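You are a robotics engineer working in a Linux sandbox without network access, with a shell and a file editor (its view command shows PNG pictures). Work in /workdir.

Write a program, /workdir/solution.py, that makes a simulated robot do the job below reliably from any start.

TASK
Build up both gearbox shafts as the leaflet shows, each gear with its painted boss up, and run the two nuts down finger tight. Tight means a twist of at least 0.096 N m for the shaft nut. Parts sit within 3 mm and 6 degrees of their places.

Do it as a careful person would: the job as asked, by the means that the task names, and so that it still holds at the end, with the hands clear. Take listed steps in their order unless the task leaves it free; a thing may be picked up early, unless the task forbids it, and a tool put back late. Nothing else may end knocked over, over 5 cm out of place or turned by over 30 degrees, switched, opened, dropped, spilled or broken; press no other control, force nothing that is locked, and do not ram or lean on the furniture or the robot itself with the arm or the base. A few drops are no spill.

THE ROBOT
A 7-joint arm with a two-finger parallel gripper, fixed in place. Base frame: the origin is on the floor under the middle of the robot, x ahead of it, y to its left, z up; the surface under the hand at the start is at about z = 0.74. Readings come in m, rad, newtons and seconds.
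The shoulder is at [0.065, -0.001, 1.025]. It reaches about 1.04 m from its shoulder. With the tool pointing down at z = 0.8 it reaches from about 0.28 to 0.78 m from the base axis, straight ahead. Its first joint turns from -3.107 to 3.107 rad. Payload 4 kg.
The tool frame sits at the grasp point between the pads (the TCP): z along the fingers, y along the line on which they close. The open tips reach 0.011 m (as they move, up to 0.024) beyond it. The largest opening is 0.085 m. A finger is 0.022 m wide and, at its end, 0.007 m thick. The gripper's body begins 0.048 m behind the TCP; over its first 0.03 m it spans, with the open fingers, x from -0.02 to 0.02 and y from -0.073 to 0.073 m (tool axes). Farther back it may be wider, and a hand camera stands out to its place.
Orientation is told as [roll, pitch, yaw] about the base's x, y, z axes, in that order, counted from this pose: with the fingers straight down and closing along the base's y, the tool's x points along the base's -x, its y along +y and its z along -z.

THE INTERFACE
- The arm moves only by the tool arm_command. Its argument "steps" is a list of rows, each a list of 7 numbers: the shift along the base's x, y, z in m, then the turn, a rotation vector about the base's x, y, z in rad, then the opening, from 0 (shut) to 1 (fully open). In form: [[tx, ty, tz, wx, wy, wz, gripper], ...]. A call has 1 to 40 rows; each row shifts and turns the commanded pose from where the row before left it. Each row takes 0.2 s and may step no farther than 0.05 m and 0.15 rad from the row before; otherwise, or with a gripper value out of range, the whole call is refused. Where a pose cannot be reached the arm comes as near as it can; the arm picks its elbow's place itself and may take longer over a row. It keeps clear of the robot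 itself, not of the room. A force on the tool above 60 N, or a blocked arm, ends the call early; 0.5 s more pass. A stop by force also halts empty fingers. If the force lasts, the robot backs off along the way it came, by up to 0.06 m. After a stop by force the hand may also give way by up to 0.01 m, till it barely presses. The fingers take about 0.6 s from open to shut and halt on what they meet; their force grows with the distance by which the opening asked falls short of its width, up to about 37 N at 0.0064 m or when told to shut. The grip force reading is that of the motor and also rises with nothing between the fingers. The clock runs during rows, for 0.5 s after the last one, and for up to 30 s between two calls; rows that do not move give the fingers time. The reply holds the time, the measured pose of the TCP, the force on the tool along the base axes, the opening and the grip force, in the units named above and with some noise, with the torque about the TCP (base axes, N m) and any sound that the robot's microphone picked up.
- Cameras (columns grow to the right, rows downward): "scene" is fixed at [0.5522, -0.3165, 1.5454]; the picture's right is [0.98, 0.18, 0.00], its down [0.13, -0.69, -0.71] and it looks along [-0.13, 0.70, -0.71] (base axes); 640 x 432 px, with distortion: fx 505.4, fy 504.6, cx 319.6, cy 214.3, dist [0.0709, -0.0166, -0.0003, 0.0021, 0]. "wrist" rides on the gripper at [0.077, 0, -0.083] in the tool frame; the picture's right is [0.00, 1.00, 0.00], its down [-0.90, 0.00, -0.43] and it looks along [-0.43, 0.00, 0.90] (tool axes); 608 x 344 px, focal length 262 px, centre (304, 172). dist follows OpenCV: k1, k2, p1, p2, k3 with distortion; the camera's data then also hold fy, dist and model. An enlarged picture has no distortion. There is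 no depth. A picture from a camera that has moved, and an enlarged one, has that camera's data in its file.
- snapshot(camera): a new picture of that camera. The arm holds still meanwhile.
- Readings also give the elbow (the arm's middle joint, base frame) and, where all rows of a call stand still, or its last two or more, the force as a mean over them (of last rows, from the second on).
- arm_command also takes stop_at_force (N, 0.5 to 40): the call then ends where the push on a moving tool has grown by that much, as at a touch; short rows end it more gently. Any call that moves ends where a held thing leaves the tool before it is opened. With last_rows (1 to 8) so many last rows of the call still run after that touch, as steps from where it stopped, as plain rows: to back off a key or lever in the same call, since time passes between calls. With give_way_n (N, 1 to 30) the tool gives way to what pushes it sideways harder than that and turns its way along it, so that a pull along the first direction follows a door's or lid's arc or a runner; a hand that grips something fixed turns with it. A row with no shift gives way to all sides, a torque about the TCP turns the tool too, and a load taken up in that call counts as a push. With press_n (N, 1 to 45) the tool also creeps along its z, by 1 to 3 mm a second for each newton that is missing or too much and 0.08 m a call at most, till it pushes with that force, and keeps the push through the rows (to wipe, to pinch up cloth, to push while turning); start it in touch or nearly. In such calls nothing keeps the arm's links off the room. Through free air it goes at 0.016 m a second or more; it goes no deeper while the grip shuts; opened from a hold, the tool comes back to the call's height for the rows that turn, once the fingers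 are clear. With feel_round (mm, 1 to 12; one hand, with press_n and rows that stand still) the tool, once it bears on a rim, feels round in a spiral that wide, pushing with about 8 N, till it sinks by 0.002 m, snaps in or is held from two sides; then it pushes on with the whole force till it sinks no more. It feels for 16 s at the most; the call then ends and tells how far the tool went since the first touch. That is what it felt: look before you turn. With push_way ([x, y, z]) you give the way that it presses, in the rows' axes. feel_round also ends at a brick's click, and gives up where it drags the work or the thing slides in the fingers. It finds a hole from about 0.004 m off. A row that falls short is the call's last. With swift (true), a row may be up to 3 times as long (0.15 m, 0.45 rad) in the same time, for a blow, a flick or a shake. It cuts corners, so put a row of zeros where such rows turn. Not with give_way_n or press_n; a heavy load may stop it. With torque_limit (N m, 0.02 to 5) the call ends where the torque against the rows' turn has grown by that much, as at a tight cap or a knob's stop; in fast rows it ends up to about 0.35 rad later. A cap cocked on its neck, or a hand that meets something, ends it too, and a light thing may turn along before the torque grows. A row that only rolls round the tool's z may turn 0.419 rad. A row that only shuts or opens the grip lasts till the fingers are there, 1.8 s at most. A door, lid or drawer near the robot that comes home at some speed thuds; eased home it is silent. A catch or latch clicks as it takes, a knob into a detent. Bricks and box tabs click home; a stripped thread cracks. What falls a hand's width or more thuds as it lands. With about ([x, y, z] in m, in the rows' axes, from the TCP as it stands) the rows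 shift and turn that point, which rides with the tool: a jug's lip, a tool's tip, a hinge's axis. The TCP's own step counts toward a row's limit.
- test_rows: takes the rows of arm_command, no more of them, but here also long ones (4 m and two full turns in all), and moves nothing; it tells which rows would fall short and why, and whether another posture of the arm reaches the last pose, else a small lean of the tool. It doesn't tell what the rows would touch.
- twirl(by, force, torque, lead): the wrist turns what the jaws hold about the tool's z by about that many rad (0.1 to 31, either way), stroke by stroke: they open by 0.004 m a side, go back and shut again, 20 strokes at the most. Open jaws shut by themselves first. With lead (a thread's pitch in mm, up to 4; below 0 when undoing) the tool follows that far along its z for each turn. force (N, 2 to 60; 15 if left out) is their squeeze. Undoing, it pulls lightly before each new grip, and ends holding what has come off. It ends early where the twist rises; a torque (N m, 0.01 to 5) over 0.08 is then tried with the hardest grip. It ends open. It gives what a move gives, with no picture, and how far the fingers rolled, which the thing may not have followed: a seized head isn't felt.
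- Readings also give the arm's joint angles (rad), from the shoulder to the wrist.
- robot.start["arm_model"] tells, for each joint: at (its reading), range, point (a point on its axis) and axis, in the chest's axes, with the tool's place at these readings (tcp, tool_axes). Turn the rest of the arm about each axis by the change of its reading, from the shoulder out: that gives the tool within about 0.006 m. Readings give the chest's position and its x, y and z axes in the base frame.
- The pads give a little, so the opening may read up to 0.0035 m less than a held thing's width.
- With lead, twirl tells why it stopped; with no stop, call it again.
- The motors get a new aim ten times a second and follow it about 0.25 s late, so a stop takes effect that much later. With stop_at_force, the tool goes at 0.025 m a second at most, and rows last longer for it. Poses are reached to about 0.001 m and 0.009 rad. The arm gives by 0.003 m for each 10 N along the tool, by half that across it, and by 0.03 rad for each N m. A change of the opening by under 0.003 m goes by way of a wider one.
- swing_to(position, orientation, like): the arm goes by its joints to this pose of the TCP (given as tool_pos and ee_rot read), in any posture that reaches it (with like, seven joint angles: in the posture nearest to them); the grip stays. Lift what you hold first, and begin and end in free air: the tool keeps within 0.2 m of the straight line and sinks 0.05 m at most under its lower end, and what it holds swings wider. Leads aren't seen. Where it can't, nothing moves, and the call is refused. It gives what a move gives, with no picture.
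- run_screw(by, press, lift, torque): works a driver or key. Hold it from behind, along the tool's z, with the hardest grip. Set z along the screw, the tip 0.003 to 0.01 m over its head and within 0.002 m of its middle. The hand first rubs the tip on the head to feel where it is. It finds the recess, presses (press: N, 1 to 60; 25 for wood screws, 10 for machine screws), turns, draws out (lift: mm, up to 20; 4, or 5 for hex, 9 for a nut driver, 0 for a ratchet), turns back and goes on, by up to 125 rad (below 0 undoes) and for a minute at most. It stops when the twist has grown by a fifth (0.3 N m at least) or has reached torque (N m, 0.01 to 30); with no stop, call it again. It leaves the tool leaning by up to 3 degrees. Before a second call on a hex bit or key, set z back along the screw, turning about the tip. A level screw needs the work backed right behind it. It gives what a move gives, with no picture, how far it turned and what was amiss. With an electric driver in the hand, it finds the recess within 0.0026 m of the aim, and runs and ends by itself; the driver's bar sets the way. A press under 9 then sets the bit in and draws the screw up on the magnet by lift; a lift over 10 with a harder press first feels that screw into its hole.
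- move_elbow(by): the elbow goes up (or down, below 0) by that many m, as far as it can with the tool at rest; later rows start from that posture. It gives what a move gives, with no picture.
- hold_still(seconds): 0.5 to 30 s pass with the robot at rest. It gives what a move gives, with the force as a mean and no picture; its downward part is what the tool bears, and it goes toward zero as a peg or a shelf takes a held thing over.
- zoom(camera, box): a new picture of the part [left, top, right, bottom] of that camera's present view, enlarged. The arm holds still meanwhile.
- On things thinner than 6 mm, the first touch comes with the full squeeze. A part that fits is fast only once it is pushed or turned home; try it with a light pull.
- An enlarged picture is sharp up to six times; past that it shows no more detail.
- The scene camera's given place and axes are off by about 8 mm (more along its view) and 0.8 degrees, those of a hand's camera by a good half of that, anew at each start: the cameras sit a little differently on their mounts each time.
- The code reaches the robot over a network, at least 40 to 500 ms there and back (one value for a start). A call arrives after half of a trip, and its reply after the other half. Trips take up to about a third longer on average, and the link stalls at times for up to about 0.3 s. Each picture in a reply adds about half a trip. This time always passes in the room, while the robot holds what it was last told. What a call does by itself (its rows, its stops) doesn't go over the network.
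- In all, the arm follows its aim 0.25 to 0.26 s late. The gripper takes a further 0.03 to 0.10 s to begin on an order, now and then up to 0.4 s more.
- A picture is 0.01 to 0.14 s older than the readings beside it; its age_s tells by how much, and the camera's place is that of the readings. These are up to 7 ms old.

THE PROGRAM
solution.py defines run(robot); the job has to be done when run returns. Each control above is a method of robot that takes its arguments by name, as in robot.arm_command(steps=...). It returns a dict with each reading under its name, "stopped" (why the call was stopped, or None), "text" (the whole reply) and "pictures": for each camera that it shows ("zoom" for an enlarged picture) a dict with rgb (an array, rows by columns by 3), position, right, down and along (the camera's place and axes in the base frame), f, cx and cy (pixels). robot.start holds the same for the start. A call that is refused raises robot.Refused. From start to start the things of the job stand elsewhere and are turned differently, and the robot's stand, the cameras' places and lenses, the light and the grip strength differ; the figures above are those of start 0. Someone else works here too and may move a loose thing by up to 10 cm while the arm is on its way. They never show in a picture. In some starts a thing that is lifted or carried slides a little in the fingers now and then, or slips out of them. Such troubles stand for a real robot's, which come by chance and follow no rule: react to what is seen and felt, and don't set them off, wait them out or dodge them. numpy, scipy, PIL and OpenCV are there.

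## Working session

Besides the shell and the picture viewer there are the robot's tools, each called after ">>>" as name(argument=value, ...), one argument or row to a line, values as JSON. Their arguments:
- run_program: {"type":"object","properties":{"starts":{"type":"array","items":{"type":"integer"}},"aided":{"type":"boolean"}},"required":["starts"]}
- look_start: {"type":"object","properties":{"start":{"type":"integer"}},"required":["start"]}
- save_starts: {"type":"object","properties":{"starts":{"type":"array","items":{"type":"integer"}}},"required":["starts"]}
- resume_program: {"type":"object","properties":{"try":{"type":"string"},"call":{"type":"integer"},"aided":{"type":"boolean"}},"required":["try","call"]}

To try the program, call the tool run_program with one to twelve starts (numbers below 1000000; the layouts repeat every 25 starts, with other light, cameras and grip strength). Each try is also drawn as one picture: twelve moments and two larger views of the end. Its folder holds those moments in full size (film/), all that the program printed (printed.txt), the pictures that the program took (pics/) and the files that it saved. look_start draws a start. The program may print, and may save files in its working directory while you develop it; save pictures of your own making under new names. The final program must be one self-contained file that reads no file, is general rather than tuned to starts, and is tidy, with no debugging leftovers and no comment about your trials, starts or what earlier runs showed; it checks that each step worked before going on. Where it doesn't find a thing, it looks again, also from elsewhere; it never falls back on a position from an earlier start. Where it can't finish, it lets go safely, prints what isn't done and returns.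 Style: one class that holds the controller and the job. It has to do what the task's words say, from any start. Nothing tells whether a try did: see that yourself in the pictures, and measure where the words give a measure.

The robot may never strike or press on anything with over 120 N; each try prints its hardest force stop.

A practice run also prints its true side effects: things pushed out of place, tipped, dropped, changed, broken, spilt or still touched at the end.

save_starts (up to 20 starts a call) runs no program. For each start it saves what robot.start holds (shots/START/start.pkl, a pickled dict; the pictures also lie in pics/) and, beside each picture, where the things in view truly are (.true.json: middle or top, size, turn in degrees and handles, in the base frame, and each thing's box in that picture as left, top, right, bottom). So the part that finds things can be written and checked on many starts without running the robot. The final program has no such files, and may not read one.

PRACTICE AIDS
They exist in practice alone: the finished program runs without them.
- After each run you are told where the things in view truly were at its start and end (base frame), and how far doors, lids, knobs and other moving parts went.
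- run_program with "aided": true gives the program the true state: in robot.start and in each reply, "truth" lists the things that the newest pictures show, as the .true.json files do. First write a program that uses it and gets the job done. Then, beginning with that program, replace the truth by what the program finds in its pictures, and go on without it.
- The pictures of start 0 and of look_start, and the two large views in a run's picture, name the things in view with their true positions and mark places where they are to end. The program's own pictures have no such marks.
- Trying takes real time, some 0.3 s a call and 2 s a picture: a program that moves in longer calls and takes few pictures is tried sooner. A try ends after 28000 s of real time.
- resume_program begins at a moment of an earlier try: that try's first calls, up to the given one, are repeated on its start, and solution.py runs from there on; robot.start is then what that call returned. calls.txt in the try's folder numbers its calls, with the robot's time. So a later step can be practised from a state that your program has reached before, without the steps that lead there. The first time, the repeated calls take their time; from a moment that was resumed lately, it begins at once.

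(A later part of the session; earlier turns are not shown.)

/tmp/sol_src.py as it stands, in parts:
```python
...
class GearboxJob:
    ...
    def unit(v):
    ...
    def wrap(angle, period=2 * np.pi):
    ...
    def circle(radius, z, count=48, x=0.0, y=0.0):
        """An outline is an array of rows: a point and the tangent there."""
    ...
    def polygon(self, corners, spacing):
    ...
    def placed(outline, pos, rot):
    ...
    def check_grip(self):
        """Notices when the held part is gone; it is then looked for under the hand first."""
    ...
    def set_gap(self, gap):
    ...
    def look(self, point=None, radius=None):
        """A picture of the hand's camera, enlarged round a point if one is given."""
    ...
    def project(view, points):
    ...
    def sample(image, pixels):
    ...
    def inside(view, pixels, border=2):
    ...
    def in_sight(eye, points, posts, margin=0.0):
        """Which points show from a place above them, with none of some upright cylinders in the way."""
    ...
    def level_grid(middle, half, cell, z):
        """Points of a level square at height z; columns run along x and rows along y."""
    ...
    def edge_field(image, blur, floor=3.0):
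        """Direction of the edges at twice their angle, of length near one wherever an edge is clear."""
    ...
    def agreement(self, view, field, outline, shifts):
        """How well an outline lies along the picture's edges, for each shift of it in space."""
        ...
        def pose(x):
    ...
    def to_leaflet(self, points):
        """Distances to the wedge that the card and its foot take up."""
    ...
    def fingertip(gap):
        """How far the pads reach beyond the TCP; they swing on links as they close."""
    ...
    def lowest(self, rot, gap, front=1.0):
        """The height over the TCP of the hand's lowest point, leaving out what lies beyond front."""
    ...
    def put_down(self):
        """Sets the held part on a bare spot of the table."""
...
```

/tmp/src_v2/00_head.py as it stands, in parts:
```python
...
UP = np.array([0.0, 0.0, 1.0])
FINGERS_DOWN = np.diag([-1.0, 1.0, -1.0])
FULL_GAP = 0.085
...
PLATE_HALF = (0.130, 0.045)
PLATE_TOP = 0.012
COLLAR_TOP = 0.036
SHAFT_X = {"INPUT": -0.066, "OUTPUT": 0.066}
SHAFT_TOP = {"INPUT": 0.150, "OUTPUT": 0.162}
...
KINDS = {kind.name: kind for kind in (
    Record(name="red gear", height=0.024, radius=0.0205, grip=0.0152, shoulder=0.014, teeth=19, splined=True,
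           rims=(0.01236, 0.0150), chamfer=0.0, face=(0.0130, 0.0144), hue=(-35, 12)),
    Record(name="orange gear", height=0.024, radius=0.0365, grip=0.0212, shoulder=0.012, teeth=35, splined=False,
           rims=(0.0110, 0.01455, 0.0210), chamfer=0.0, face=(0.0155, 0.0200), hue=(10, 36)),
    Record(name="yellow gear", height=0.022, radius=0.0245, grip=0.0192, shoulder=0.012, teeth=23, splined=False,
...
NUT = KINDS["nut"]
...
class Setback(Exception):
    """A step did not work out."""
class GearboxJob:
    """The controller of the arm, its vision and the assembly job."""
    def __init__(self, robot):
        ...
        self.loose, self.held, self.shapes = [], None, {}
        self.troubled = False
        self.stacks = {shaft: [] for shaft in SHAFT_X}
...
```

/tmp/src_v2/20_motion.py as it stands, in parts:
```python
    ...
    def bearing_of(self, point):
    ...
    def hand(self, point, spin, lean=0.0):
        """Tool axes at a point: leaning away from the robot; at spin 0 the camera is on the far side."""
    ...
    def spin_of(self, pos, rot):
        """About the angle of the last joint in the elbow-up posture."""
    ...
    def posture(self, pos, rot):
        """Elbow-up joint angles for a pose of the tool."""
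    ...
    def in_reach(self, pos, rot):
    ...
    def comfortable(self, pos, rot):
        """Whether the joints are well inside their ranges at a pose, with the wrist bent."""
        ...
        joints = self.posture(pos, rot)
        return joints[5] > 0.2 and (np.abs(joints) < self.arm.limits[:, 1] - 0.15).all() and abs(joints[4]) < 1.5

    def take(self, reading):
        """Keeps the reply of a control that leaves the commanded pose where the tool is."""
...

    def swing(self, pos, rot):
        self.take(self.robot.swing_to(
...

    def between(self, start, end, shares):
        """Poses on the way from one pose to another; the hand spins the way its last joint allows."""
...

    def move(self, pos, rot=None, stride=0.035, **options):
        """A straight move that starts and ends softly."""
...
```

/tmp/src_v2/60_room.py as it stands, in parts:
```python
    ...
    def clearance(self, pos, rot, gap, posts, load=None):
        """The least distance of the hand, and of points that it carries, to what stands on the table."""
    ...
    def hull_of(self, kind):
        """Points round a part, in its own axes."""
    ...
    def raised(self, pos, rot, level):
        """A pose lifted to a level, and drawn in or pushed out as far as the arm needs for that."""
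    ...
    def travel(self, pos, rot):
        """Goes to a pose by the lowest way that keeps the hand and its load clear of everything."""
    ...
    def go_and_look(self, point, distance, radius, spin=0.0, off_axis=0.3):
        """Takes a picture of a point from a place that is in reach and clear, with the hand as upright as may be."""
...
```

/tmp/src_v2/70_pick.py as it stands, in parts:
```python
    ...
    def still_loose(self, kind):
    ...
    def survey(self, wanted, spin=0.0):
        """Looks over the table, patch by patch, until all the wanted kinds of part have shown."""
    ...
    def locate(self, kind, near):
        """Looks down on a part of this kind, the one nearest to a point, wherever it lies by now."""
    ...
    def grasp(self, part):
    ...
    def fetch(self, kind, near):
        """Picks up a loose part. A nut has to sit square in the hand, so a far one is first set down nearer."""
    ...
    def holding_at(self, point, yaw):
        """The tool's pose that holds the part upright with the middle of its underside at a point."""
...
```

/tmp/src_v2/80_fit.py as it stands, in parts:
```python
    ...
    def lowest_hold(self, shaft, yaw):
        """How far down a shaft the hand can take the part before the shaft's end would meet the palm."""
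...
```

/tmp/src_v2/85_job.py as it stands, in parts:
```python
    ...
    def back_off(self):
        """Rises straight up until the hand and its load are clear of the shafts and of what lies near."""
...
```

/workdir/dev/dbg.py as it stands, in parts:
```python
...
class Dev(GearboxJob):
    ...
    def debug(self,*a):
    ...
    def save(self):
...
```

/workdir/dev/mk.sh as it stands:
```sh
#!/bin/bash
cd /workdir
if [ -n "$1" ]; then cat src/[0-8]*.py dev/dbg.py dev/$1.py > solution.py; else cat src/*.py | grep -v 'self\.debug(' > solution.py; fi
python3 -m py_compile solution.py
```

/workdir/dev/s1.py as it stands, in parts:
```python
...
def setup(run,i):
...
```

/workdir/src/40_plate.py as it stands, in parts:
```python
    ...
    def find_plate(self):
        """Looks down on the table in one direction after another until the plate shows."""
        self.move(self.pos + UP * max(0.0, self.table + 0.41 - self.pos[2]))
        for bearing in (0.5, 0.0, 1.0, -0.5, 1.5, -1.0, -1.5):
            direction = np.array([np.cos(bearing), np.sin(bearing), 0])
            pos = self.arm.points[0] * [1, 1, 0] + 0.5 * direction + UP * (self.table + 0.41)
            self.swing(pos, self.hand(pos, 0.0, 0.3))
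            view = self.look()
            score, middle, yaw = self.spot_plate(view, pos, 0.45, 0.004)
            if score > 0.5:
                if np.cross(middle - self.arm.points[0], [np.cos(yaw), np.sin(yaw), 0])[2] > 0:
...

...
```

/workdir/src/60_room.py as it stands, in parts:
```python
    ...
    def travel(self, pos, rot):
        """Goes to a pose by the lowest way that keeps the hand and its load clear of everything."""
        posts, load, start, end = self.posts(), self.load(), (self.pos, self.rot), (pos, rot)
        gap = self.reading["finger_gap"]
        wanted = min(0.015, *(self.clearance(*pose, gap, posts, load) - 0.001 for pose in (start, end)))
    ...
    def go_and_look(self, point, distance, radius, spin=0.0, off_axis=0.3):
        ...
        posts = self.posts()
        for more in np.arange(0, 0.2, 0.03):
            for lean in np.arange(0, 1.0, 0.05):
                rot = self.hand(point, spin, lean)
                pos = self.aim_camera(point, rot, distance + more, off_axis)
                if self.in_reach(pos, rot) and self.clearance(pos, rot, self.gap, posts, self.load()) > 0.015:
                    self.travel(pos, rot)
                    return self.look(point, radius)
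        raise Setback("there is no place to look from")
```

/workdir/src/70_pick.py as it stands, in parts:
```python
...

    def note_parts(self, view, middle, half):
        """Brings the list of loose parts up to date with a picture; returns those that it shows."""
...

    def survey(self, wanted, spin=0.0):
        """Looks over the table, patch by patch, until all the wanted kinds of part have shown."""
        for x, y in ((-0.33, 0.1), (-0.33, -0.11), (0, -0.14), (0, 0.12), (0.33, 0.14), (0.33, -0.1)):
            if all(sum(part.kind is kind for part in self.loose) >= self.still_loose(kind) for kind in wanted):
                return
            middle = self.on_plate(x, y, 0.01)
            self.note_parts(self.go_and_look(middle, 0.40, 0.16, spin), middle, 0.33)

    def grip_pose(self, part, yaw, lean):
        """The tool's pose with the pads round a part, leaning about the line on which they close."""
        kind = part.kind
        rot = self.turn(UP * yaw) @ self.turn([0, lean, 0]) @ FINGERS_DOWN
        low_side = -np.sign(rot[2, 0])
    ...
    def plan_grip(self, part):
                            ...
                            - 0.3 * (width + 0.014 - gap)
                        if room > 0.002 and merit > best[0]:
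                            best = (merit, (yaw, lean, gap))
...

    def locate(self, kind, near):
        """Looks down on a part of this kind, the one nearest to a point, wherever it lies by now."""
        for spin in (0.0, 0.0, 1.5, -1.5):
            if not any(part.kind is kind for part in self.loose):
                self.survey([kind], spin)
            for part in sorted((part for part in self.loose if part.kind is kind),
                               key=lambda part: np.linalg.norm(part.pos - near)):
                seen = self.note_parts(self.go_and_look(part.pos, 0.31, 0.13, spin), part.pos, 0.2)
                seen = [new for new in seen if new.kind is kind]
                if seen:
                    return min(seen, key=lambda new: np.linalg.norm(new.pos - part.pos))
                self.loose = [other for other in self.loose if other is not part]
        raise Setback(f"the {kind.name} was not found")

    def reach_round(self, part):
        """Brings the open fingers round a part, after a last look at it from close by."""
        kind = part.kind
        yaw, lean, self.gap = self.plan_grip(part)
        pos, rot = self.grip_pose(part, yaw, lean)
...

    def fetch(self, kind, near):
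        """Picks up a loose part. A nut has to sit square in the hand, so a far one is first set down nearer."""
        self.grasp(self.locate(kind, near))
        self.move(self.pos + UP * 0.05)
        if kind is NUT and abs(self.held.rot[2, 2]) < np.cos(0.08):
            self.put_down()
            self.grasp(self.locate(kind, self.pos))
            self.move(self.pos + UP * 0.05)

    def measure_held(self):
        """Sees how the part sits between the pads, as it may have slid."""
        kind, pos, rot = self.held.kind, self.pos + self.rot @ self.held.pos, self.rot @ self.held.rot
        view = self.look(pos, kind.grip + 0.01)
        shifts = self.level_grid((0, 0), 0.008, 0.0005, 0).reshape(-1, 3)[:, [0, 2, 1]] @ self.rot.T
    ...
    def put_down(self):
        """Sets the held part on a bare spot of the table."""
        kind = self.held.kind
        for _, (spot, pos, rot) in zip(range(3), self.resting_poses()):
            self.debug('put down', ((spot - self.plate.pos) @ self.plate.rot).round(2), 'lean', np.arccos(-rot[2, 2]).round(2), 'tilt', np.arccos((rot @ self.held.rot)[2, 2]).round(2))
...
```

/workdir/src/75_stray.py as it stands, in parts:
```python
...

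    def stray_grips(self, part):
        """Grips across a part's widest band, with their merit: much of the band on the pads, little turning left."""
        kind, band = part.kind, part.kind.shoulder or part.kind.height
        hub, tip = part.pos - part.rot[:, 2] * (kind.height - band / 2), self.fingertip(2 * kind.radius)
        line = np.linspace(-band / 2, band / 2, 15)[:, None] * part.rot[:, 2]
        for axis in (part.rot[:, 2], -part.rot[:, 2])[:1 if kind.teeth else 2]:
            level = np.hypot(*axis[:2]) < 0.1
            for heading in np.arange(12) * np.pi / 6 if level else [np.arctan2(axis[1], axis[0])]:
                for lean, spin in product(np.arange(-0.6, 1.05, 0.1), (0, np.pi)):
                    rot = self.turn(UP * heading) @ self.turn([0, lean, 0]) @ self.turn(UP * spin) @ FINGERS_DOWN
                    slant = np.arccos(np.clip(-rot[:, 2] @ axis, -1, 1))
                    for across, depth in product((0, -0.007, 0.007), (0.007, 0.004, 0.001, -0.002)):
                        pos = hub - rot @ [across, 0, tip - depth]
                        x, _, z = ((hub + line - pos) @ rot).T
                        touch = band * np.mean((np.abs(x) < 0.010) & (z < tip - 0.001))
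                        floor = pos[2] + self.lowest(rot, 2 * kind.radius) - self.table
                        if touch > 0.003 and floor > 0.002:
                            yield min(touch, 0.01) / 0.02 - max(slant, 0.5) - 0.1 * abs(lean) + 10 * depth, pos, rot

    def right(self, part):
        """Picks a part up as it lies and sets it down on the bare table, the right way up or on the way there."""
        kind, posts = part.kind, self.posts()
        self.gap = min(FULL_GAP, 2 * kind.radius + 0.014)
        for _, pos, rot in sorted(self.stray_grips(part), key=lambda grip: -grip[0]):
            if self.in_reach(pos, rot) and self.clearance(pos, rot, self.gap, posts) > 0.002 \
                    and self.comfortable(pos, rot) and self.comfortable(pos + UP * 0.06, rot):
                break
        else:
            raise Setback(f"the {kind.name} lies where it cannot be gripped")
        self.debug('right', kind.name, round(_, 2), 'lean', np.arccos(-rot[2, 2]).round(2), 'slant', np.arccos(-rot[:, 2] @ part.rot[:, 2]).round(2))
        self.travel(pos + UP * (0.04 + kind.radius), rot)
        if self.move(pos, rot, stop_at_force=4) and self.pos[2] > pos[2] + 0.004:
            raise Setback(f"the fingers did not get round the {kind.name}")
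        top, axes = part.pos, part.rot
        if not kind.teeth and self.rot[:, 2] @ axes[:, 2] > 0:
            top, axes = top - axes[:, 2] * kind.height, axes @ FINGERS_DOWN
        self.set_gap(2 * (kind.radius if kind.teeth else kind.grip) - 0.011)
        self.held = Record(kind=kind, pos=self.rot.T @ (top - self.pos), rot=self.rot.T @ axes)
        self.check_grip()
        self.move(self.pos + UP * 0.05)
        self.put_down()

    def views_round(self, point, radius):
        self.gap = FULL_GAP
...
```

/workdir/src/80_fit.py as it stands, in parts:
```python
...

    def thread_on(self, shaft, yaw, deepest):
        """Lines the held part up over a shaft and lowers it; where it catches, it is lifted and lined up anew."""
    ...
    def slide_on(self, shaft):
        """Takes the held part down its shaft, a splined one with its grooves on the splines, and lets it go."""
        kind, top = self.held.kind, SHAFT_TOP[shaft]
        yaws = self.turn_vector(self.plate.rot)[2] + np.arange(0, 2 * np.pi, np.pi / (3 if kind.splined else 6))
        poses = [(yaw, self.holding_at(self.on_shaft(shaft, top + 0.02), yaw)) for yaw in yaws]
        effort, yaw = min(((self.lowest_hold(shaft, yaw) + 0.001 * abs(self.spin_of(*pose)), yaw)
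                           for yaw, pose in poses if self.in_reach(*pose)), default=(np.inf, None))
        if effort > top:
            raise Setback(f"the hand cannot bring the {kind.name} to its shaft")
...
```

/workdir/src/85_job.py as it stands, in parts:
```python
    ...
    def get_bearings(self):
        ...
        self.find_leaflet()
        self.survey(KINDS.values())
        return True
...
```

View /workdir/dev/m.png

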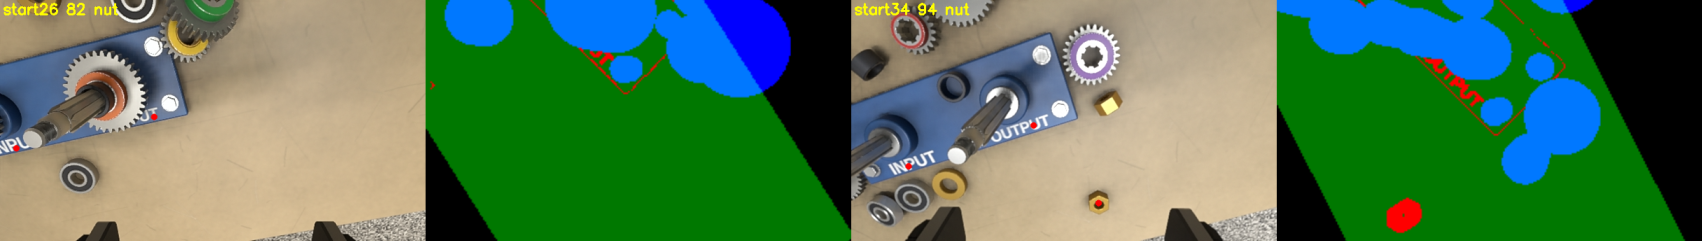

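```bash
cd /workdir && python3 - <<'E'
def sub(p,a,b,n=1):
    s=open(p).read(); assert s.count(a)>=1,(p,a); open(p,'w').write(s.replace(a,b) if n==0 else s.replace(a,b,n))
def between(p,a,b,new):
    s=open(p).read(); i=s.index(a); k=s.index(b,i) if b else len(s); open(p,'w').write(s[:i]+new+s[k:])
# posture guard
between('src/20_motion.py','    def swing(self','    def between','''    def swing_over(self, bearing):
        """Rises well above the table and swings by the joints to a place in some direction, elbow up."""
        self.move(*self.raised(self.pos, self.rot, self.table + 0.41))
        pos = self.arm.points[0] * [1, 1, 0] + self.turn(UP * bearing) @ [0.5, 0, self.table + 0.41]
        rot = self.hand(pos, 0.0, 0.3)
        self.take(self.robot.swing_to(position=pos.tolist(), like=self.posture(pos, rot).tolist(),
                                      orientation=Rotation.from_matrix(rot @ FINGERS_DOWN).as_euler("xyz").tolist()))

''')
sub('src/20_motion.py','return joints[5] > 0.2 and (np.abs(joints) < self.arm.limits[:, 1] - 0.15).all() and abs(joints[4]) < 1.5',
 'return joints[5] > 0.25 and abs(joints[4]) < 1.2 and (np.abs(joints) < self.arm.limits[:, 1] - 0.15).all()')
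between('src/40_plate.py','        self.move(self.pos + UP * max(0.0, self.table + 0.41','            if score > 0.5','''        for bearing in (0.5, 0.0, 1.0, -0.5, 1.5, -1.0, -1.5):
            self.swing_over(bearing)
            score, middle, yaw = self.spot_plate(self.look(), self.pos, 0.45, 0.004)
''')
sub('src/60_room.py','''        posts, load, start, end = self.posts(), self.load(), (self.pos, self.rot), (pos, rot)
''','''        joints = self.reading["joint angles"]
        if joints[5] < -0.1 or abs(joints[6] - self.spin_of(self.pos, self.rot)) > 1.3:
            self.debug('STRAIGHTEN', joints)
            self.back_off()
            self.swing_over(self.bearing_of(self.pos))
        posts, load, start, end = self.posts(), self.load(), (self.pos, self.rot), (pos, rot)
''')
sub('src/60_room.py','''        for more in np.arange(0, 0.2, 0.03):
            for lean in np.arange(0, 1.0, 0.05):
                rot = self.hand(point, spin, lean)
                pos = self.aim_camera(point, rot, distance + more, off_axis)
                if self.in_reach(pos, rot) and self.clearance(pos, rot, self.gap, posts, self.load()) > 0.015:
                    self.travel(pos, rot)
                    return self.look(point, radius)
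''','''        for more, lean in product(np.arange(0, 0.2, 0.03), np.arange(0, 1.0, 0.05)):
            rot = self.hand(point, spin, lean)
            pos = self.aim_camera(point, rot, distance + more, off_axis)
            if self.comfortable(pos, rot) and self.clearance(pos, rot, self.gap, posts, self.load()) > 0.015:
                self.travel(pos, rot)
                return self.look(point, radius)
''')
sub('src/70_pick.py','if room > 0.002 and merit > best[0]:','if room > 0.002 and merit > best[0] and self.comfortable(pos, rot):')
between('src/80_fit.py','        poses = [(yaw, self.holding_at','        if effort > top','''        effort, yaw = min((self.effort_at(shaft, yaw), yaw) for yaw in yaws)
''')
sub('src/80_fit.py','    def thread_on(','''    def effort_at(self, shaft, yaw):
        """How ill it suits the arm to take the held part down a shaft at this turn, in metres of height."""
        over = self.holding_at(self.on_shaft(shaft, SHAFT_TOP[shaft] + 0.02), yaw)
        height = self.lowest_hold(shaft, yaw) if self.in_reach(*over) else np.inf
        if height > SHAFT_TOP[shaft]:
            return np.inf
        awkward = not (self.comfortable(*over) and self.comfortable(*self.holding_at(self.on_shaft(shaft, height), yaw)))
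        return height + 0.001 * abs(self.spin_of(*over)) + 0.02 * awkward

    def thread_on(''')
sub('src/80_fit.py','''        kind, top = self.held.kind, SHAFT_TOP[shaft]
        yaws''','''        kind = self.held.kind
        yaws''')
sub('src/80_fit.py','if effort > top:','if effort == np.inf:')
# search
sub('src/70_pick.py','    def note_parts(','''    def missing(self, kind):
        return self.still_loose(kind) > sum(part.kind is kind for part in self.loose)

    def note_parts(''')
between('src/70_pick.py','    def survey(','    def grip_pose','''    def survey(self, wanted, spin=0.0):
        """Looks over the table, patch by patch, until all the wanted kinds of part have shown."""
        for x, y in ((-0.33, 0.1), (-0.33, -0.11), (0, -0.14), (0, 0.12), (0.33, 0.14), (0.33, -0.1)):
            if not any(self.missing(kind) for kind in wanted):
                return
            middle = self.on_plate(x, y, 0.01)
            view = self.go_and_look(middle, 0.40, 0.16, spin)
            self.note_parts(view, middle, 0.33)
            if len(wanted) == 1 and self.missing(*wanted):
                self.rescue(*wanted, self.odd_spot(view, *wanted, middle, 0.33), spin)

''')
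between('src/70_pick.py','    def locate(','    def reach_round','''    def locate(self, kind, near):
        """Looks down on a part of this kind, the one nearest to a point, wherever it lies by now."""
        for spin in (0.0, 0.0, 0.0, 1.5, 1.5, -1.5):
            if not any(part.kind is kind for part in self.loose):
                self.survey([kind], spin)
            known = [part for part in self.loose if part.kind is kind]
            if known:
                part = min(known, key=lambda part: np.linalg.norm(part.pos - near))
                view = self.go_and_look(part.pos, 0.31, 0.13, spin)
                self.forget(part)
                seen = [new for new in self.note_parts(view, part.pos, 0.22) if new.kind is kind]
                if self.missing(kind) and self.rescue(kind, self.odd_spot(view, kind, part.pos, 0.22), spin):
                    near = self.pos
                elif seen:
                    return min(seen, key=lambda new: np.linalg.norm(new.pos - part.pos))
        raise Setback(f"the {kind.name} was not found")

''')
sub('src/70_pick.py','    def note_parts(','''    def forget(self, part):
        self.loose = [other for other in self.loose if other is not part]

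    def note_parts(''')
sub('src/70_pick.py','''        self.loose = [other for other in self.loose if other is not part]
        self.held = Record''','''        self.forget(part)
        self.held = Record''')
between('src/70_pick.py','    def fetch(','        self.move(self.pos + UP * 0.05)\n        if kind is NUT and','''    def fetch(self, kind, near):
        """Picks up a loose part. One that has twice escaped the fingers may not lie as it seems from above.
        A nut has to sit square in the hand, so a far one is first set down nearer."""
        part = self.locate(kind, near)
        self.fumbles += 1
        if self.fumbles > 2:
            self.fumbles = 0
            self.forget(part)
            self.rescue(kind, part.pos)
            part = self.locate(kind, self.pos)
        self.grasp(part)
        self.fumbles = 0
''')
sub('src/00_head.py','self.troubled = False','self.troubled, self.fumbles = False, 0')
sub('src/00_head.py','''SHAFT_X = {''','''LETTERING = (-0.042, -0.027)
SHAFT_X = {''')
s=open('src/75_stray.py').read()
i=s.index('    def stray_grips'); k=s.index('    def views_round')
open('src/75_stray.py','w').write(s[:i]+'''    def odd_spot(self, view, kind, middle, half):
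        """Where in a picture something of a part's size lies that is not accounted for, if anywhere."""
        cell = 0.0015
        grid = self.level_grid(middle, half, cell, self.table)
        pixels, sight = self.project(view, grid), (view.eye - grid) / (view.eye[2] - self.table)
        red, green, blue = np.moveaxis(np.log(self.sample(view.smooth, pixels) / self.white + 4), 2, 0)
        tint, seen = np.dstack([red - blue, 2 * (red - green)]), self.inside(view, pixels)
        x, y, _ = np.moveaxis((grid + sight * PLATE_TOP - self.plate.pos) @ self.plate.rot, 2, 0)
        wood = seen & (red > blue + 0.1)
        if not wood.any():
            return None
        plain = np.abs(tint - np.median(tint[wood], axis=0)).max(2) < 0.17
        plain |= (blue > red + 0.25) & (green > red + 0.1) & (blue < green + 0.7)
        plain |= (np.abs(x) < PLATE_HALF[0]) & (y > LETTERING[0]) & (y < LETTERING[1]) & (blue > np.median(blue[wood]))
        plain |= ~self.in_sight(view.eye, grid, self.posts(), 0.003) | (self.to_leaflet(grid) < 0.003)
        out = np.linalg.norm(self.level_grid((0, 0), kind.radius + 0.016, cell, 0), axis=2) - kind.radius
        body, ring = np.clip((0.008 - out) / 0.012, 0, 1), (out > 0.009) & (out < 0.016)
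        area = cv2.filter2D(np.float32(seen & ~plain), -1, body * cell ** 2)
        alone = cv2.filter2D(np.float32(seen & plain), -1, ring / ring.sum(), borderType=cv2.BORDER_CONSTANT)
        score = np.tanh(area / (2 * kind.radius * kind.height)) * alone ** 2
        peak = np.unravel_index(score.argmax(), score.shape)
        self.debug('odd', kind.name, round(score[peak], 2), ((grid[peak] - self.plate.pos) @ self.plate.rot).round(3))
        return grid[peak] + 0.018 * sight[peak] if score[peak] > 0.4 else None

    def solid_outline(self, kind, eye):
        """The edges of a part that show from any point, both in the part's own axes. Teeth are taken as a drum
        with edges along it on its side, and with edges along its radii on its faces."""
        step = kind.shoulder - kind.height
        drums = [(kind.grip, step, 0.0), (kind.radius - 0.002, -kind.height, step)][:2 if kind.teeth else 1]
        below = (0.0085, 0.0105) if kind.splined else (0.0105, 0.0115) if kind.teeth else kind.rims[:-1]
        edges = [self.circle(rim, z, 16) for z, rims in ((0, kind.rims[:-1]), (-kind.height, below)) for rim in rims]
        for radius, low, high in drums:
            if kind is NUT:
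                sides = self.circle(kind.radius, 0, 6)[:, :3] @ self.turn(UP * np.pi / 6)
                edges += [self.polygon(sides + UP * z, 0.004) for z in (low, high)]
            elif radius > kind.grip:
                sides = self.circle(kind.radius, 0, 16)[:, :3]
                ring = self.circle(radius, np.clip(eye[2], low, high), 32)[:, :3]
                edges += [np.hstack([ring, self.unit(ring * [1, 1, 0])]), self.circle(kind.radius + 0.0005, ring[0, 2], 16)]
            else:
                grazing = np.arccos(min(1.0, radius / np.hypot(*eye[:2])))
                sides = self.turn(np.outer([-grazing, grazing], UP)) @ self.unit(eye * [1, 1, 0]) * radius
                edges += [self.circle(radius, z, 32) for z in (low, high)]
            edges += [np.hstack([sides + UP * z, np.tile(UP, (len(sides), 1))]) for z in np.arange(low + 0.002, high, 0.004)]
        outline = np.vstack(edges)
        rays = outline[:, None, :3] + self.unit(eye - outline[:, :3])[:, None] * np.geomspace(0.002, 0.05, 10)[:, None]
        out, z = np.linalg.norm(rays[..., :2], axis=2), rays[..., 2]
        hidden = sum((out < radius - 0.0002) & (z > low + 0.0002) & (z < high - 0.0002) for radius, low, high in drums)
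        return outline[~hidden.any(1)]

    def solid_scores(self, views, fields, kind, middle, rot, shifts):
        """How well a part lies along the edges of several pictures, for each shift of it."""
        pos, posts, total, count = middle + rot[:, 2] * kind.height / 2, self.shaft_posts(), np.zeros(len(shifts)), 60
        for view, field in zip(views, fields):
            outline = self.placed(self.solid_outline(kind, rot.T @ (view.eye - pos)), pos, rot)
            outline = outline[self.in_sight(view.eye, outline[:, :3], posts)]
            if len(outline):
                total += self.agreement(view, field, outline, shifts) * len(outline)
                count += len(outline)
        return total / count

    def any_pose(self, views, kind, point):
        """The pose of a part near a point, whichever way up, that best explains some pictures; None if none does."""
        hull = self.hull_of(kind) + UP * kind.height / 2
        rots = Rotation.from_euler("ZYZ", [(2.4 * n, np.arccos(z), spin) for n, z in enumerate(np.linspace(1, -1, 150))
                                           for spin in ((0, 0.35, 0.7) if kind is NUT else (0,)) if kind.teeth or z > 0])
        poses = [(0, np.array([*point[:2], self.table + 0.012 - (hull @ rot[2]).min()]), rot) for rot in rots.as_matrix()]
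        for blur, steps, swing, keep in ((0.002, 4, 0, 16), (0.0012, 2, 0.12, 6), (0.0008, 2, 0.07, 3), (0.0005, 2, 0.035, 1)):
            fields = [self.edge_field(view.smooth, 0.7 * blur * view.f / np.linalg.norm(point - view.eye)) for view in views]
            shifts = 1.5 * blur * np.array(list(product(range(-steps, steps + 1), repeat=3)))
            turns = self.turn(np.unique(np.array(list(product((-swing, 0, swing), repeat=3))) * [1, 1, kind is NUT], axis=0))
            for n, (_, middle, rot) in enumerate(poses):
                scores = np.array([self.solid_scores(views, fields, kind, middle, rot @ turn, shifts) for turn in turns])
                turn, shift = np.unravel_index(scores.argmax(), scores.shape)
                poses[n] = (scores.max(), middle + shifts[shift], rot @ turns[turn])
            poses = sorted(poses, key=lambda pose: -pose[0])[:keep]
        score, middle, rot = poses[0]
        self.debug('pose', kind.name, round(score, 2), middle.round(4), ((middle - self.plate.pos) @ self.plate.rot).round(3), 'tilt', np.degrees(np.arccos(rot[2, 2])).round())
        if score > (0.21 if kind.teeth else 0.33):
            return Record(kind=kind, pos=middle + rot[:, 2] * kind.height / 2, rot=rot)
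        return None

'''+s[i:k]+'''    def rescue(self, kind, point, spin=0.0):
        """Looks at a point from three sides and, if a part of this kind lies there, rights it."""
        if point is None:
            return False
        self.gap = FULL_GAP
        part = self.any_pose([self.go_and_look(point, 0.21, kind.radius + 0.025, self.wrap(spin + side), 0.55)
                              for side in (2.1, 0.0, -2.1)], kind, point)
        if part:
            self.right(part)
        return bool(part)

''')
sub('src/85_job.py','self.survey(KINDS.values())','self.survey(list(KINDS.values()))')
E
cat > dev/s6.py <<'E'
exec(open('/workdir/dev/s1.py').read())
def dbg(self,*a): self.msg=a
GearboxJob.debug=dbg
def one(c):
    run,i,k,t=c; k=KINDS[k.name]; j,V=setup(run,i); t0=time.process_time()
    p=j.odd_spot(V[i-1],k,V[i-1].point,.22); so=j.msg[2]
    e0=np.linalg.norm(p[:2]-t['centre'][:2])*1000 if p is not None else -1
    part=j.any_pose(V[i:i+3],k,p if 0<=e0<25 else V[i].point); s,m,tilt=j.msg[2],j.msg[3],j.msg[-1]; tt=t['tilt']
    if not k.teeth: tilt=min(tilt,180-tilt); tt=min(tt,180-tt)
    e=(m-t['centre'])*1000
    g='-'
    if part:
        posts=j.posts(); gap=min(FULL_GAP,2*k.radius+.014); g='NOGRIP'
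        for me,pos,rot in sorted(j.stray_grips(part),key=lambda g:-g[0]):
            if j.in_reach(pos,rot) and j.clearance(pos,rot,gap,posts)>.002 and j.comfortable(pos,rot) and j.comfortable(pos+UP*.06,rot): g=f'{me:.2f}'; break
    return f"{run[4:]} {i} {k.name:12s} odd {so:.2f} {e0:.0f} s={s:.2f} err={e.round(1)} tilt {tilt:.0f}/{tt} {j.msg[4]} grip {g} {time.process_time()-t0:.1f}s"+(' BAD' if np.linalg.norm(e)>2.5 or abs(tilt-tt)>7 else '')
import multiprocessing as mp
cv2.setNumThreads(1)
for r in mp.Pool(2).map(one,list(cases())): print(r)
E
OMP_NUM_THREADS=1 python3 dev/s6.py
```

```text
start26 44 yellow gear  odd 0.87 1 s=0.40 err=[-0.4  0.2  0.7] tilt 17/16 [0.151 0.034 0.018] grip 0.07 5.5s
start26 50 green gear   odd 0.52 5 s=0.45 err=[0.  0.1 1.1] tilt 38/38 [0.173 0.055 0.03 ] grip 0.05 6.9s
start26 56 thrust ring  odd 0.98 3 s=0.63 err=[-0.5  0.5  0. ] tilt 0/0 [0.024 0.096 0.005] grip -0.22 3.1s
start26 64 purple gear  odd 0.91 5 s=0.42 err=[-0.1 -0.1  0.7] tilt 1/0 [-0.164 -0.032  0.012] grip -0.02 6.4s
start26 70 bearing      odd 0.98 3 s=0.67 err=[-0.8 -0.4  0.6] tilt 1/0 [-0.016 -0.091  0.007] grip 0.02 3.6s
start26 76 bearing      odd 0.96 2 s=0.63 err=[-0.2 -0.3  0.9] tilt 1/0 [0.109 0.071 0.007] grip NOGRIP 9.4s
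start26 82 nut          odd 0.24 -1 s=0.49 err=[0.2 0.3 0.8] tilt 90/90 [-0.032 -0.225  0.013] grip -0.20 6.8s
start26 88 nut          odd 0.88 2 s=0.52 err=[-0.5 -0.6  0.6] tilt 89/90 [ 0.214 -0.071  0.013] grip -0.48 6.3s
start34 22 red gear     odd 0.78 2 s=0.43 err=[0.1 0.2 0.7] tilt 1/0 [0.009 0.085 0.013] grip 0.04 6.7s
start34 28 orange gear  odd 0.85 2 s=0.52 err=[-0.4  0.   1.1] tilt 0/0 [-0.17  -0.02   0.013] grip -0.02 6.5s
start34 34 sleeve       odd 0.68 6 s=0.46 err=[-0.4  0.2  1. ] tilt 89/90 [-0.051  0.073  0.015] grip -0.62 2.8s
start34 40 sleeve       odd 0.77 2 s=0.56 err=[-0.1 -0.6  0.1] tilt 1/0 [0.023 0.028 0.02 ] grip 0.07 2.9s
start34 46 yellow gear  odd 0.74 1 s=0.37 err=[-0.4 -0.5 -0.1] tilt 33/31 [-0.134  0.028  0.022] grip NOGRIP 6.3s
start34 52 green gear   odd 0.96 1 s=0.27 err=[ 0.  -0.4  0.7] tilt 180/180 [0.065 0.104 0.013] grip -1.67 6.9s
start34 58 thrust ring  odd 0.97 2 s=0.65 err=[-0.7 -0.5  0. ] tilt 1/0 [-0.043 -0.076  0.005] grip -0.22 3.0s
start34 64 blue gear    odd 0.91 3 s=0.44 err=[-0.8  0.1  0.4] tilt 0/0 [-0.107  0.092  0.011] grip -0.02 6.8s
start34 70 purple gear  odd 0.91 5 s=0.42 err=[ 0.6 -0.1  0.7] tilt 2/0 [0.16  0.012 0.012] grip -0.02 6.6s
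start34 76 bearing      odd 0.97 3 s=0.67 err=[ 1.  -0.3  0.6] tilt 1/0 [-0.094 -0.076  0.007] grip 0.02 4.1s
start34 82 bearing      odd 0.97 3 s=0.60 err=[-0.3  0.4 -0.3] tilt 18/18 [-0.134 -0.082  0.013] grip NOGRIP 5.0s
start34 88 nut          odd 0.89 2 s=0.49 err=[ 0.2 -0.5  1.2] tilt 89/90 [ 0.164 -0.038  0.013] grip -0.56 6.8s
start34 94 nut          odd 0.93 120 s=0.50 err=[ 0.2 -0.4  0.5] tilt 89/90 [ 0.164 -0.038  0.013] grip -0.56 6.8s
start35 23 red gear     odd 0.73 5 s=0.42 err=[0.4 0.6 1.1] tilt 29/27 [ 0.028 -0.15   0.021] grip 0.07 6.8s
start35 29 orange gear  odd 0.94 2 s=0.52 err=[0.6 0.2 0.4] tilt 0/0 [-0.154 -0.073  0.013] grip -0.02 7.3s
start35 41 sleeve       odd 0.64 2 s=0.57 err=[ 0.5 -0.2  0.2] tilt 1/0 [-0.141  0.082  0.008] grip 0.04 3.3s
start35 47 yellow gear  odd 0.84 5 s=0.44 err=[-0.3  0.4  0.8] tilt 2/0 [ 0.098 -0.078  0.012] grip -0.02 6.7s
start35 53 green gear   odd 0.96 2 s=0.42 err=[-0.4 -0.3  0.9] tilt 1/0 [ 0.17  -0.066  0.013] grip -0.02 6.4s
start35 59 thrust ring  odd 0.93 2 s=0.59 err=[ 0.2  0.1 -0.2] tilt 0/0 [-0.156  0.024  0.005] grip -0.22 3.0s
start35 65 blue gear    odd 0.86 3 s=0.43 err=[0.  0.4 0.7] tilt 15/13 [0.156 0.013 0.018] grip NOGRIP 6.5s
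start35 71 purple gear  odd 0.95 1 s=0.42 err=[-0.9  0.3  0.5] tilt 2/0 [0.012 0.007 0.024] grip 0.07 6.4s
start35 77 bearing      odd 0.95 1 s=0.62 err=[ 1.2 -0.1  0.5] tilt 24/23 [-0.021 -0.056  0.015] grip 0.07 3.3s
start35 83 bearing      odd 0.93 5 s=0.66 err=[-0.2 -0.6  0. ] tilt 1/0 [-0.076 -0.074  0.006] grip NOGRIP 8.8s
start53 23 red gear     odd 0.78 8 s=0.39 err=[-0.6 -0.2 -0.1] tilt 90/90 [ 0.091 -0.07   0.021] grip -0.82 5.8s
start53 29 orange gear  odd 0.92 3 s=0.50 err=[0.3 0.1 1.1] tilt 18/18 [ 0.138 -0.051  0.023] grip NOGRIP 7.1s
start53 35 sleeve       odd 0.74 2 s=0.51 err=[-0.2 -0.4  0.6] tilt 1/0 [-0.03   0.017  0.021] grip 0.03 3.6s
start53 41 sleeve       odd 0.70 5 s=0.46 err=[-0.5  0.2  0.7] tilt 90/90 [-0.053  0.067  0.015] grip -1.05 3.1s
start53 47 yellow gear  odd 0.90 1 s=0.34 err=[ 0.7 -0.3  0.5] tilt 178/180 [0.24  0.035 0.012] grip -1.70 6.6s
start53 53 green gear   odd 0.86 5 s=0.25 err=[-0.2 -0.1  0.6] tilt 141/141 [0.205 0.032 0.024] grip -1.53 6.6s
start53 59 thrust ring  odd 0.96 5 s=0.58 err=[ 0.3 -0.7  0.8] tilt 3/0 [0.13  0.003 0.018] grip NOGRIP 12.8s
start53 65 blue gear    odd 0.87 4 s=0.41 err=[-0.7  0.1  0.9] tilt 1/0 [-0.178 -0.018  0.012] grip -0.02 6.7s
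start53 71 purple gear  odd 0.94 2 s=0.40 err=[-0.6  0.3  0.6] tilt 1/0 [-0.065 -0.088  0.012] grip -0.02 6.7s
start53 77 bearing      odd 0.84 3 s=0.63 err=[-0.1  0.3  1. ] tilt 16/17 [-0.143 -0.01   0.025] grip 0.06 3.7s
```

```bash
cd /workdir && cat > dev/ed.py <<'E'
def sub(p,a,b,n=1):
    s=open(p).read(); assert s.count(a)>=1,(p,a); open(p,'w').write(s.replace(a,b) if n==0 else s.replace(a,b,n))
def between(p,a,b,new):
    s=open(p).read(); i=s.index(a); k=s.index(b,i) if b else len(s); open(p,'w').write(s[:i]+new+s[k:])
E
python3 - <<'E'
exec(open('dev/ed.py').read())
between('src/75_stray.py','    def stray_grips','    def rescue','''    def stray_grips(self, part):
        """Grips across a part's widest band, with their merit: much of the band on the pads, little turning left."""
        kind, axis, band = part.kind, part.rot[:, 2], part.kind.shoulder or part.kind.height
        hub, tip = part.pos - axis * (kind.height - band / 2), self.fingertip(2 * kind.radius)
        line = np.linspace(-band / 2, band / 2, 15)[:, None] * axis
        level = self.turn(UP * np.arctan2(axis[1], axis[0]))[:, 1]
        for closing in self.turn(np.outer(np.arange(24) * np.pi / 12, axis)) @ level:
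            down = self.unit(closing * closing[2] - UP) if abs(closing[2]) < 0.55 else None
            for lean in np.arange(-1.0, 1.05, 0.1) if down is not None else ():
                rot = np.column_stack([np.cross(closing, down), closing, down]) @ self.turn([0, lean, 0])
                facing = -rot[:, 2] @ axis
                slant = np.arccos(np.clip(facing if kind.teeth else abs(facing), -1, 1))
                floor = self.table + 0.002 - self.lowest(rot, 2 * kind.radius)
                for across, depth in product((0, -0.007, 0.007), (0.007, 0.004, 0.001, -0.002)):
                    pos = hub - rot @ [across, 0, tip - depth]
                    x, _, z = ((hub + line - pos) @ rot).T
                    touch = band * np.mean((np.abs(x) < 0.010) & (z < tip - 0.001))
                    if touch > 0.003 and pos[2] > floor:
                        merit = min(touch, 0.01) / 0.02 - max(slant, 0.5) + 10 * depth
                        yield merit - 0.1 * (abs(lean) + abs(closing[2])), pos, rot, -down

    def stray_grip(self, part):
        """The best of those grips that has room and is in reach, with the side from which to come; or None."""
        posts = self.posts()
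        for _, pos, rot, back in sorted(self.stray_grips(part), key=lambda grip: -grip[0]):
            if self.in_reach(pos, rot) and self.clearance(pos, rot, self.gap, posts) > 0.002 \\
                    and all(self.comfortable(pos + back * way, rot)
                            and self.clearance(pos + back * way, rot, self.gap, posts) > 0.002 for way in (0.01, 0.035, 0.06)):
                self.debug('grip', round(_, 2), 'lean', np.arccos(-rot[2, 2]).round(2), 'slant', np.arccos(-rot[:, 2] @ part.rot[:, 2]).round(2))
                return pos, rot, back
        return None

    def right(self, part):
        """Picks a part up as it lies and sets it down on the bare table, the right way up or on the way there."""
        kind = part.kind
        self.gap = min(FULL_GAP, 2 * kind.radius + 0.012)
        grip = self.stray_grip(part)
        if grip is None:
            raise Setback(f"the {kind.name} lies where it cannot be gripped")
        pos, rot, back = grip
        self.travel(pos + back * (0.03 + kind.radius), rot)
        if self.move(pos, rot, stop_at_force=4) and self.pos[2] > pos[2] + 0.004:
            raise Setback(f"the fingers did not get round the {kind.name}")
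        top, axes = part.pos, part.rot
        if not kind.teeth and self.rot[:, 2] @ axes[:, 2] > 0:
            top, axes = top - axes[:, 2] * kind.height, axes @ FINGERS_DOWN
        self.set_gap(2 * (kind.radius if kind.teeth else kind.grip) - 0.011)
        self.held = Record(kind=kind, pos=self.rot.T @ (top - self.pos), rot=self.rot.T @ axes)
        self.check_grip()
        self.move(self.pos + back * 0.05)
        self.put_down()

''')
between('dev/s6.py',"        posts=j.posts(); gap","    return f","""        msg=j.msg; j.gap=min(FULL_GAP,2*k.radius+.012); g=j.stray_grip(part); g='NOGRIP' if g is None else ' '.join(map(str,j.msg[1:])); j.msg=msg
""")
sub('dev/s6.py','list(cases())',"[c for c in cases() if c[3]['tilt']>5 or (c[0][-2:],c[1]) in (('26',76),('35',83),('53',59))]")
E
OMP_NUM_THREADS=1 python3 dev/s6.py
```

```text
start26 44 yellow gear  odd 0.87 1 s=0.40 err=[-0.4  0.2  0.7] tilt 17/16 [0.151 0.034 0.018] grip 0.07 lean 0.0 slant 0.29 5.2s
start26 50 green gear   odd 0.52 5 s=0.45 err=[0.  0.1 1.1] tilt 38/38 [0.173 0.055 0.03 ] grip 0.05 lean 0.2 slant 0.47 6.1s
start26 56 thrust ring  odd 0.98 3 s=0.63 err=[-0.5  0.5  0. ] tilt 0/0 [0.024 0.096 0.005] grip -0.22 lean 0.0 slant 0.01 2.5s
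start26 76 bearing      odd 0.96 2 s=0.63 err=[-0.2 -0.3  0.9] tilt 1/0 [0.109 0.071 0.007] grip NOGRIP 5.9s
start26 82 nut          odd 0.24 -1 s=0.49 err=[0.2 0.3 0.8] tilt 90/90 [-0.032 -0.225  0.013] grip -0.2 lean 0.9 slant 2.47 6.0s
start26 88 nut          odd 0.88 2 s=0.52 err=[-0.5 -0.6  0.6] tilt 89/90 [ 0.214 -0.071  0.013] grip -0.48 lean 0.6 slant 2.16 5.9s
start34 34 sleeve       odd 0.68 6 s=0.46 err=[-0.4  0.2  1. ] tilt 89/90 [-0.051  0.073  0.015] grip -0.6 lean 0.56 slant 2.09 2.7s
start34 46 yellow gear  odd 0.74 1 s=0.37 err=[-0.4 -0.5 -0.1] tilt 33/31 [-0.134  0.028  0.022] grip 0.05 lean 0.17 slant 0.46 5.2s
start34 52 green gear   odd 0.96 1 s=0.27 err=[ 0.  -0.4  0.7] tilt 180/180 [0.065 0.104 0.013] grip -1.67 lean 1.0 slant 2.14 6.2s
start34 76 bearing      odd 0.97 3 s=0.67 err=[ 1.  -0.3  0.6] tilt 1/0 [-0.094 -0.076  0.007] grip 0.02 lean 0.0 slant 0.02 3.4s
start34 82 bearing      odd 0.97 3 s=0.60 err=[-0.3  0.4 -0.3] tilt 18/18 [-0.134 -0.082  0.013] grip 0.06 lean 0.08 slant 0.31 3.4s
start34 88 nut          odd 0.89 2 s=0.49 err=[ 0.2 -0.5  1.2] tilt 89/90 [ 0.164 -0.038  0.013] grip -0.56 lean 0.5 slant 1.08 6.6s
start34 94 nut          odd 0.93 120 s=0.50 err=[ 0.2 -0.4  0.5] tilt 89/90 [ 0.164 -0.038  0.013] grip -0.56 lean 0.5 slant 1.08 6.5s
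start35 23 red gear     odd 0.73 5 s=0.42 err=[0.4 0.6 1.1] tilt 29/27 [ 0.028 -0.15   0.021] grip 0.07 lean 0.0 slant 0.5 6.6s
start35 65 blue gear    odd 0.86 3 s=0.43 err=[0.  0.4 0.7] tilt 15/13 [0.156 0.013 0.018] grip 0.07 lean 0.0 slant 0.26 6.5s
start35 77 bearing      odd 0.95 1 s=0.62 err=[ 1.2 -0.1  0.5] tilt 24/23 [-0.021 -0.056  0.015] grip 0.07 lean 0.0 slant 0.42 3.4s
start35 83 bearing      odd 0.93 5 s=0.66 err=[-0.2 -0.6  0. ] tilt 1/0 [-0.076 -0.074  0.006] grip -0.21 lean 0.2 slant 0.21 4.1s
start53 23 red gear     odd 0.78 8 s=0.39 err=[-0.6 -0.2 -0.1] tilt 90/90 [ 0.091 -0.07   0.021] grip -0.75 lean 0.4 slant 1.27 6.7s
start53 29 orange gear  odd 0.92 3 s=0.50 err=[0.3 0.1 1.1] tilt 18/18 [ 0.138 -0.051  0.023] grip 0.05 lean 0.16 slant 0.28 6.9s
start53 41 sleeve       odd 0.70 5 s=0.46 err=[-0.5  0.2  0.7] tilt 90/90 [-0.053  0.067  0.015] grip -0.31 lean 0.93 slant 0.66 2.9s
start53 47 yellow gear  odd 0.90 1 s=0.34 err=[ 0.7 -0.3  0.5] tilt 178/180 [0.24  0.035 0.012] grip -1.65 lean 1.0 slant 2.12 6.3s
start53 53 green gear   odd 0.86 5 s=0.25 err=[-0.2 -0.1  0.6] tilt 141/141 [0.205 0.032 0.024] grip -1.13 lean 1.03 slant 1.53 6.0s
start53 59 thrust ring  odd 0.96 5 s=0.58 err=[ 0.3 -0.7  0.8] tilt 3/0 [0.13  0.003 0.018] grip NOGRIP 7.7s
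start53 77 bearing      odd 0.84 3 s=0.63 err=[-0.1  0.3  1. ] tilt 16/17 [-0.143 -0.01   0.025] grip 0.06 lean 0.14 slant 0.25 3.7s
```

```bash
cd /workdir && cat > dev/e14.py <<'E'
class Butter(Dev):
    fuse=None; armed=False
    def assemble(self,kind,shaft):
        self.armed=True
        return super().assemble(kind,shaft)
    def grasp(self,part):
        super().grasp(part)
        if self.armed: self.armed=False; self.fuse=int(RNG.integers(8,36))
    def measure_held(self):
        self.fuse=None
        return super().measure_held()
    def command(self,rows,**o):
        if self.held and self.fuse is not None and not o:
            if len(rows)>self.fuse:
                n,self.fuse=self.fuse,None; rows=(list(rows)+[np.zeros(6)]*3)[:n+3]
                steps=[[*map(float,r),float(min(1,(self.gap+(.022 if i>=n else 0))/FULL_GAP))] for i,r in enumerate(rows)]
                self.take(self.robot.arm_command(steps=steps[:40]))
                self.debug('DROP',((self.pos-self.plate.pos)@self.plate.rot).round(3))
                return super().command([np.zeros(6)]*3)
            self.fuse-=len(rows)
        if not self.held: self.fuse=None
        return super().command(rows,**o)
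def run(robot):
    global RNG
    RNG=np.random.default_rng(int(robot.start['pictures']['wrist']['rgb'].sum()))
    j=Butter(robot)
    import builtins
    def p(*a):
        j.debug('PRINT',*a)
        if 'not in the fingers' not in a[0]: builtins.print(j.tag,*a)
    globals()['print']=p
    try: j.run()
    finally:
        builtins.print('clock',j.reading.get('clock'),'calls',j.robot.n); j.save()
E
dev/mk.sh e14
```

```text
(no output)
```

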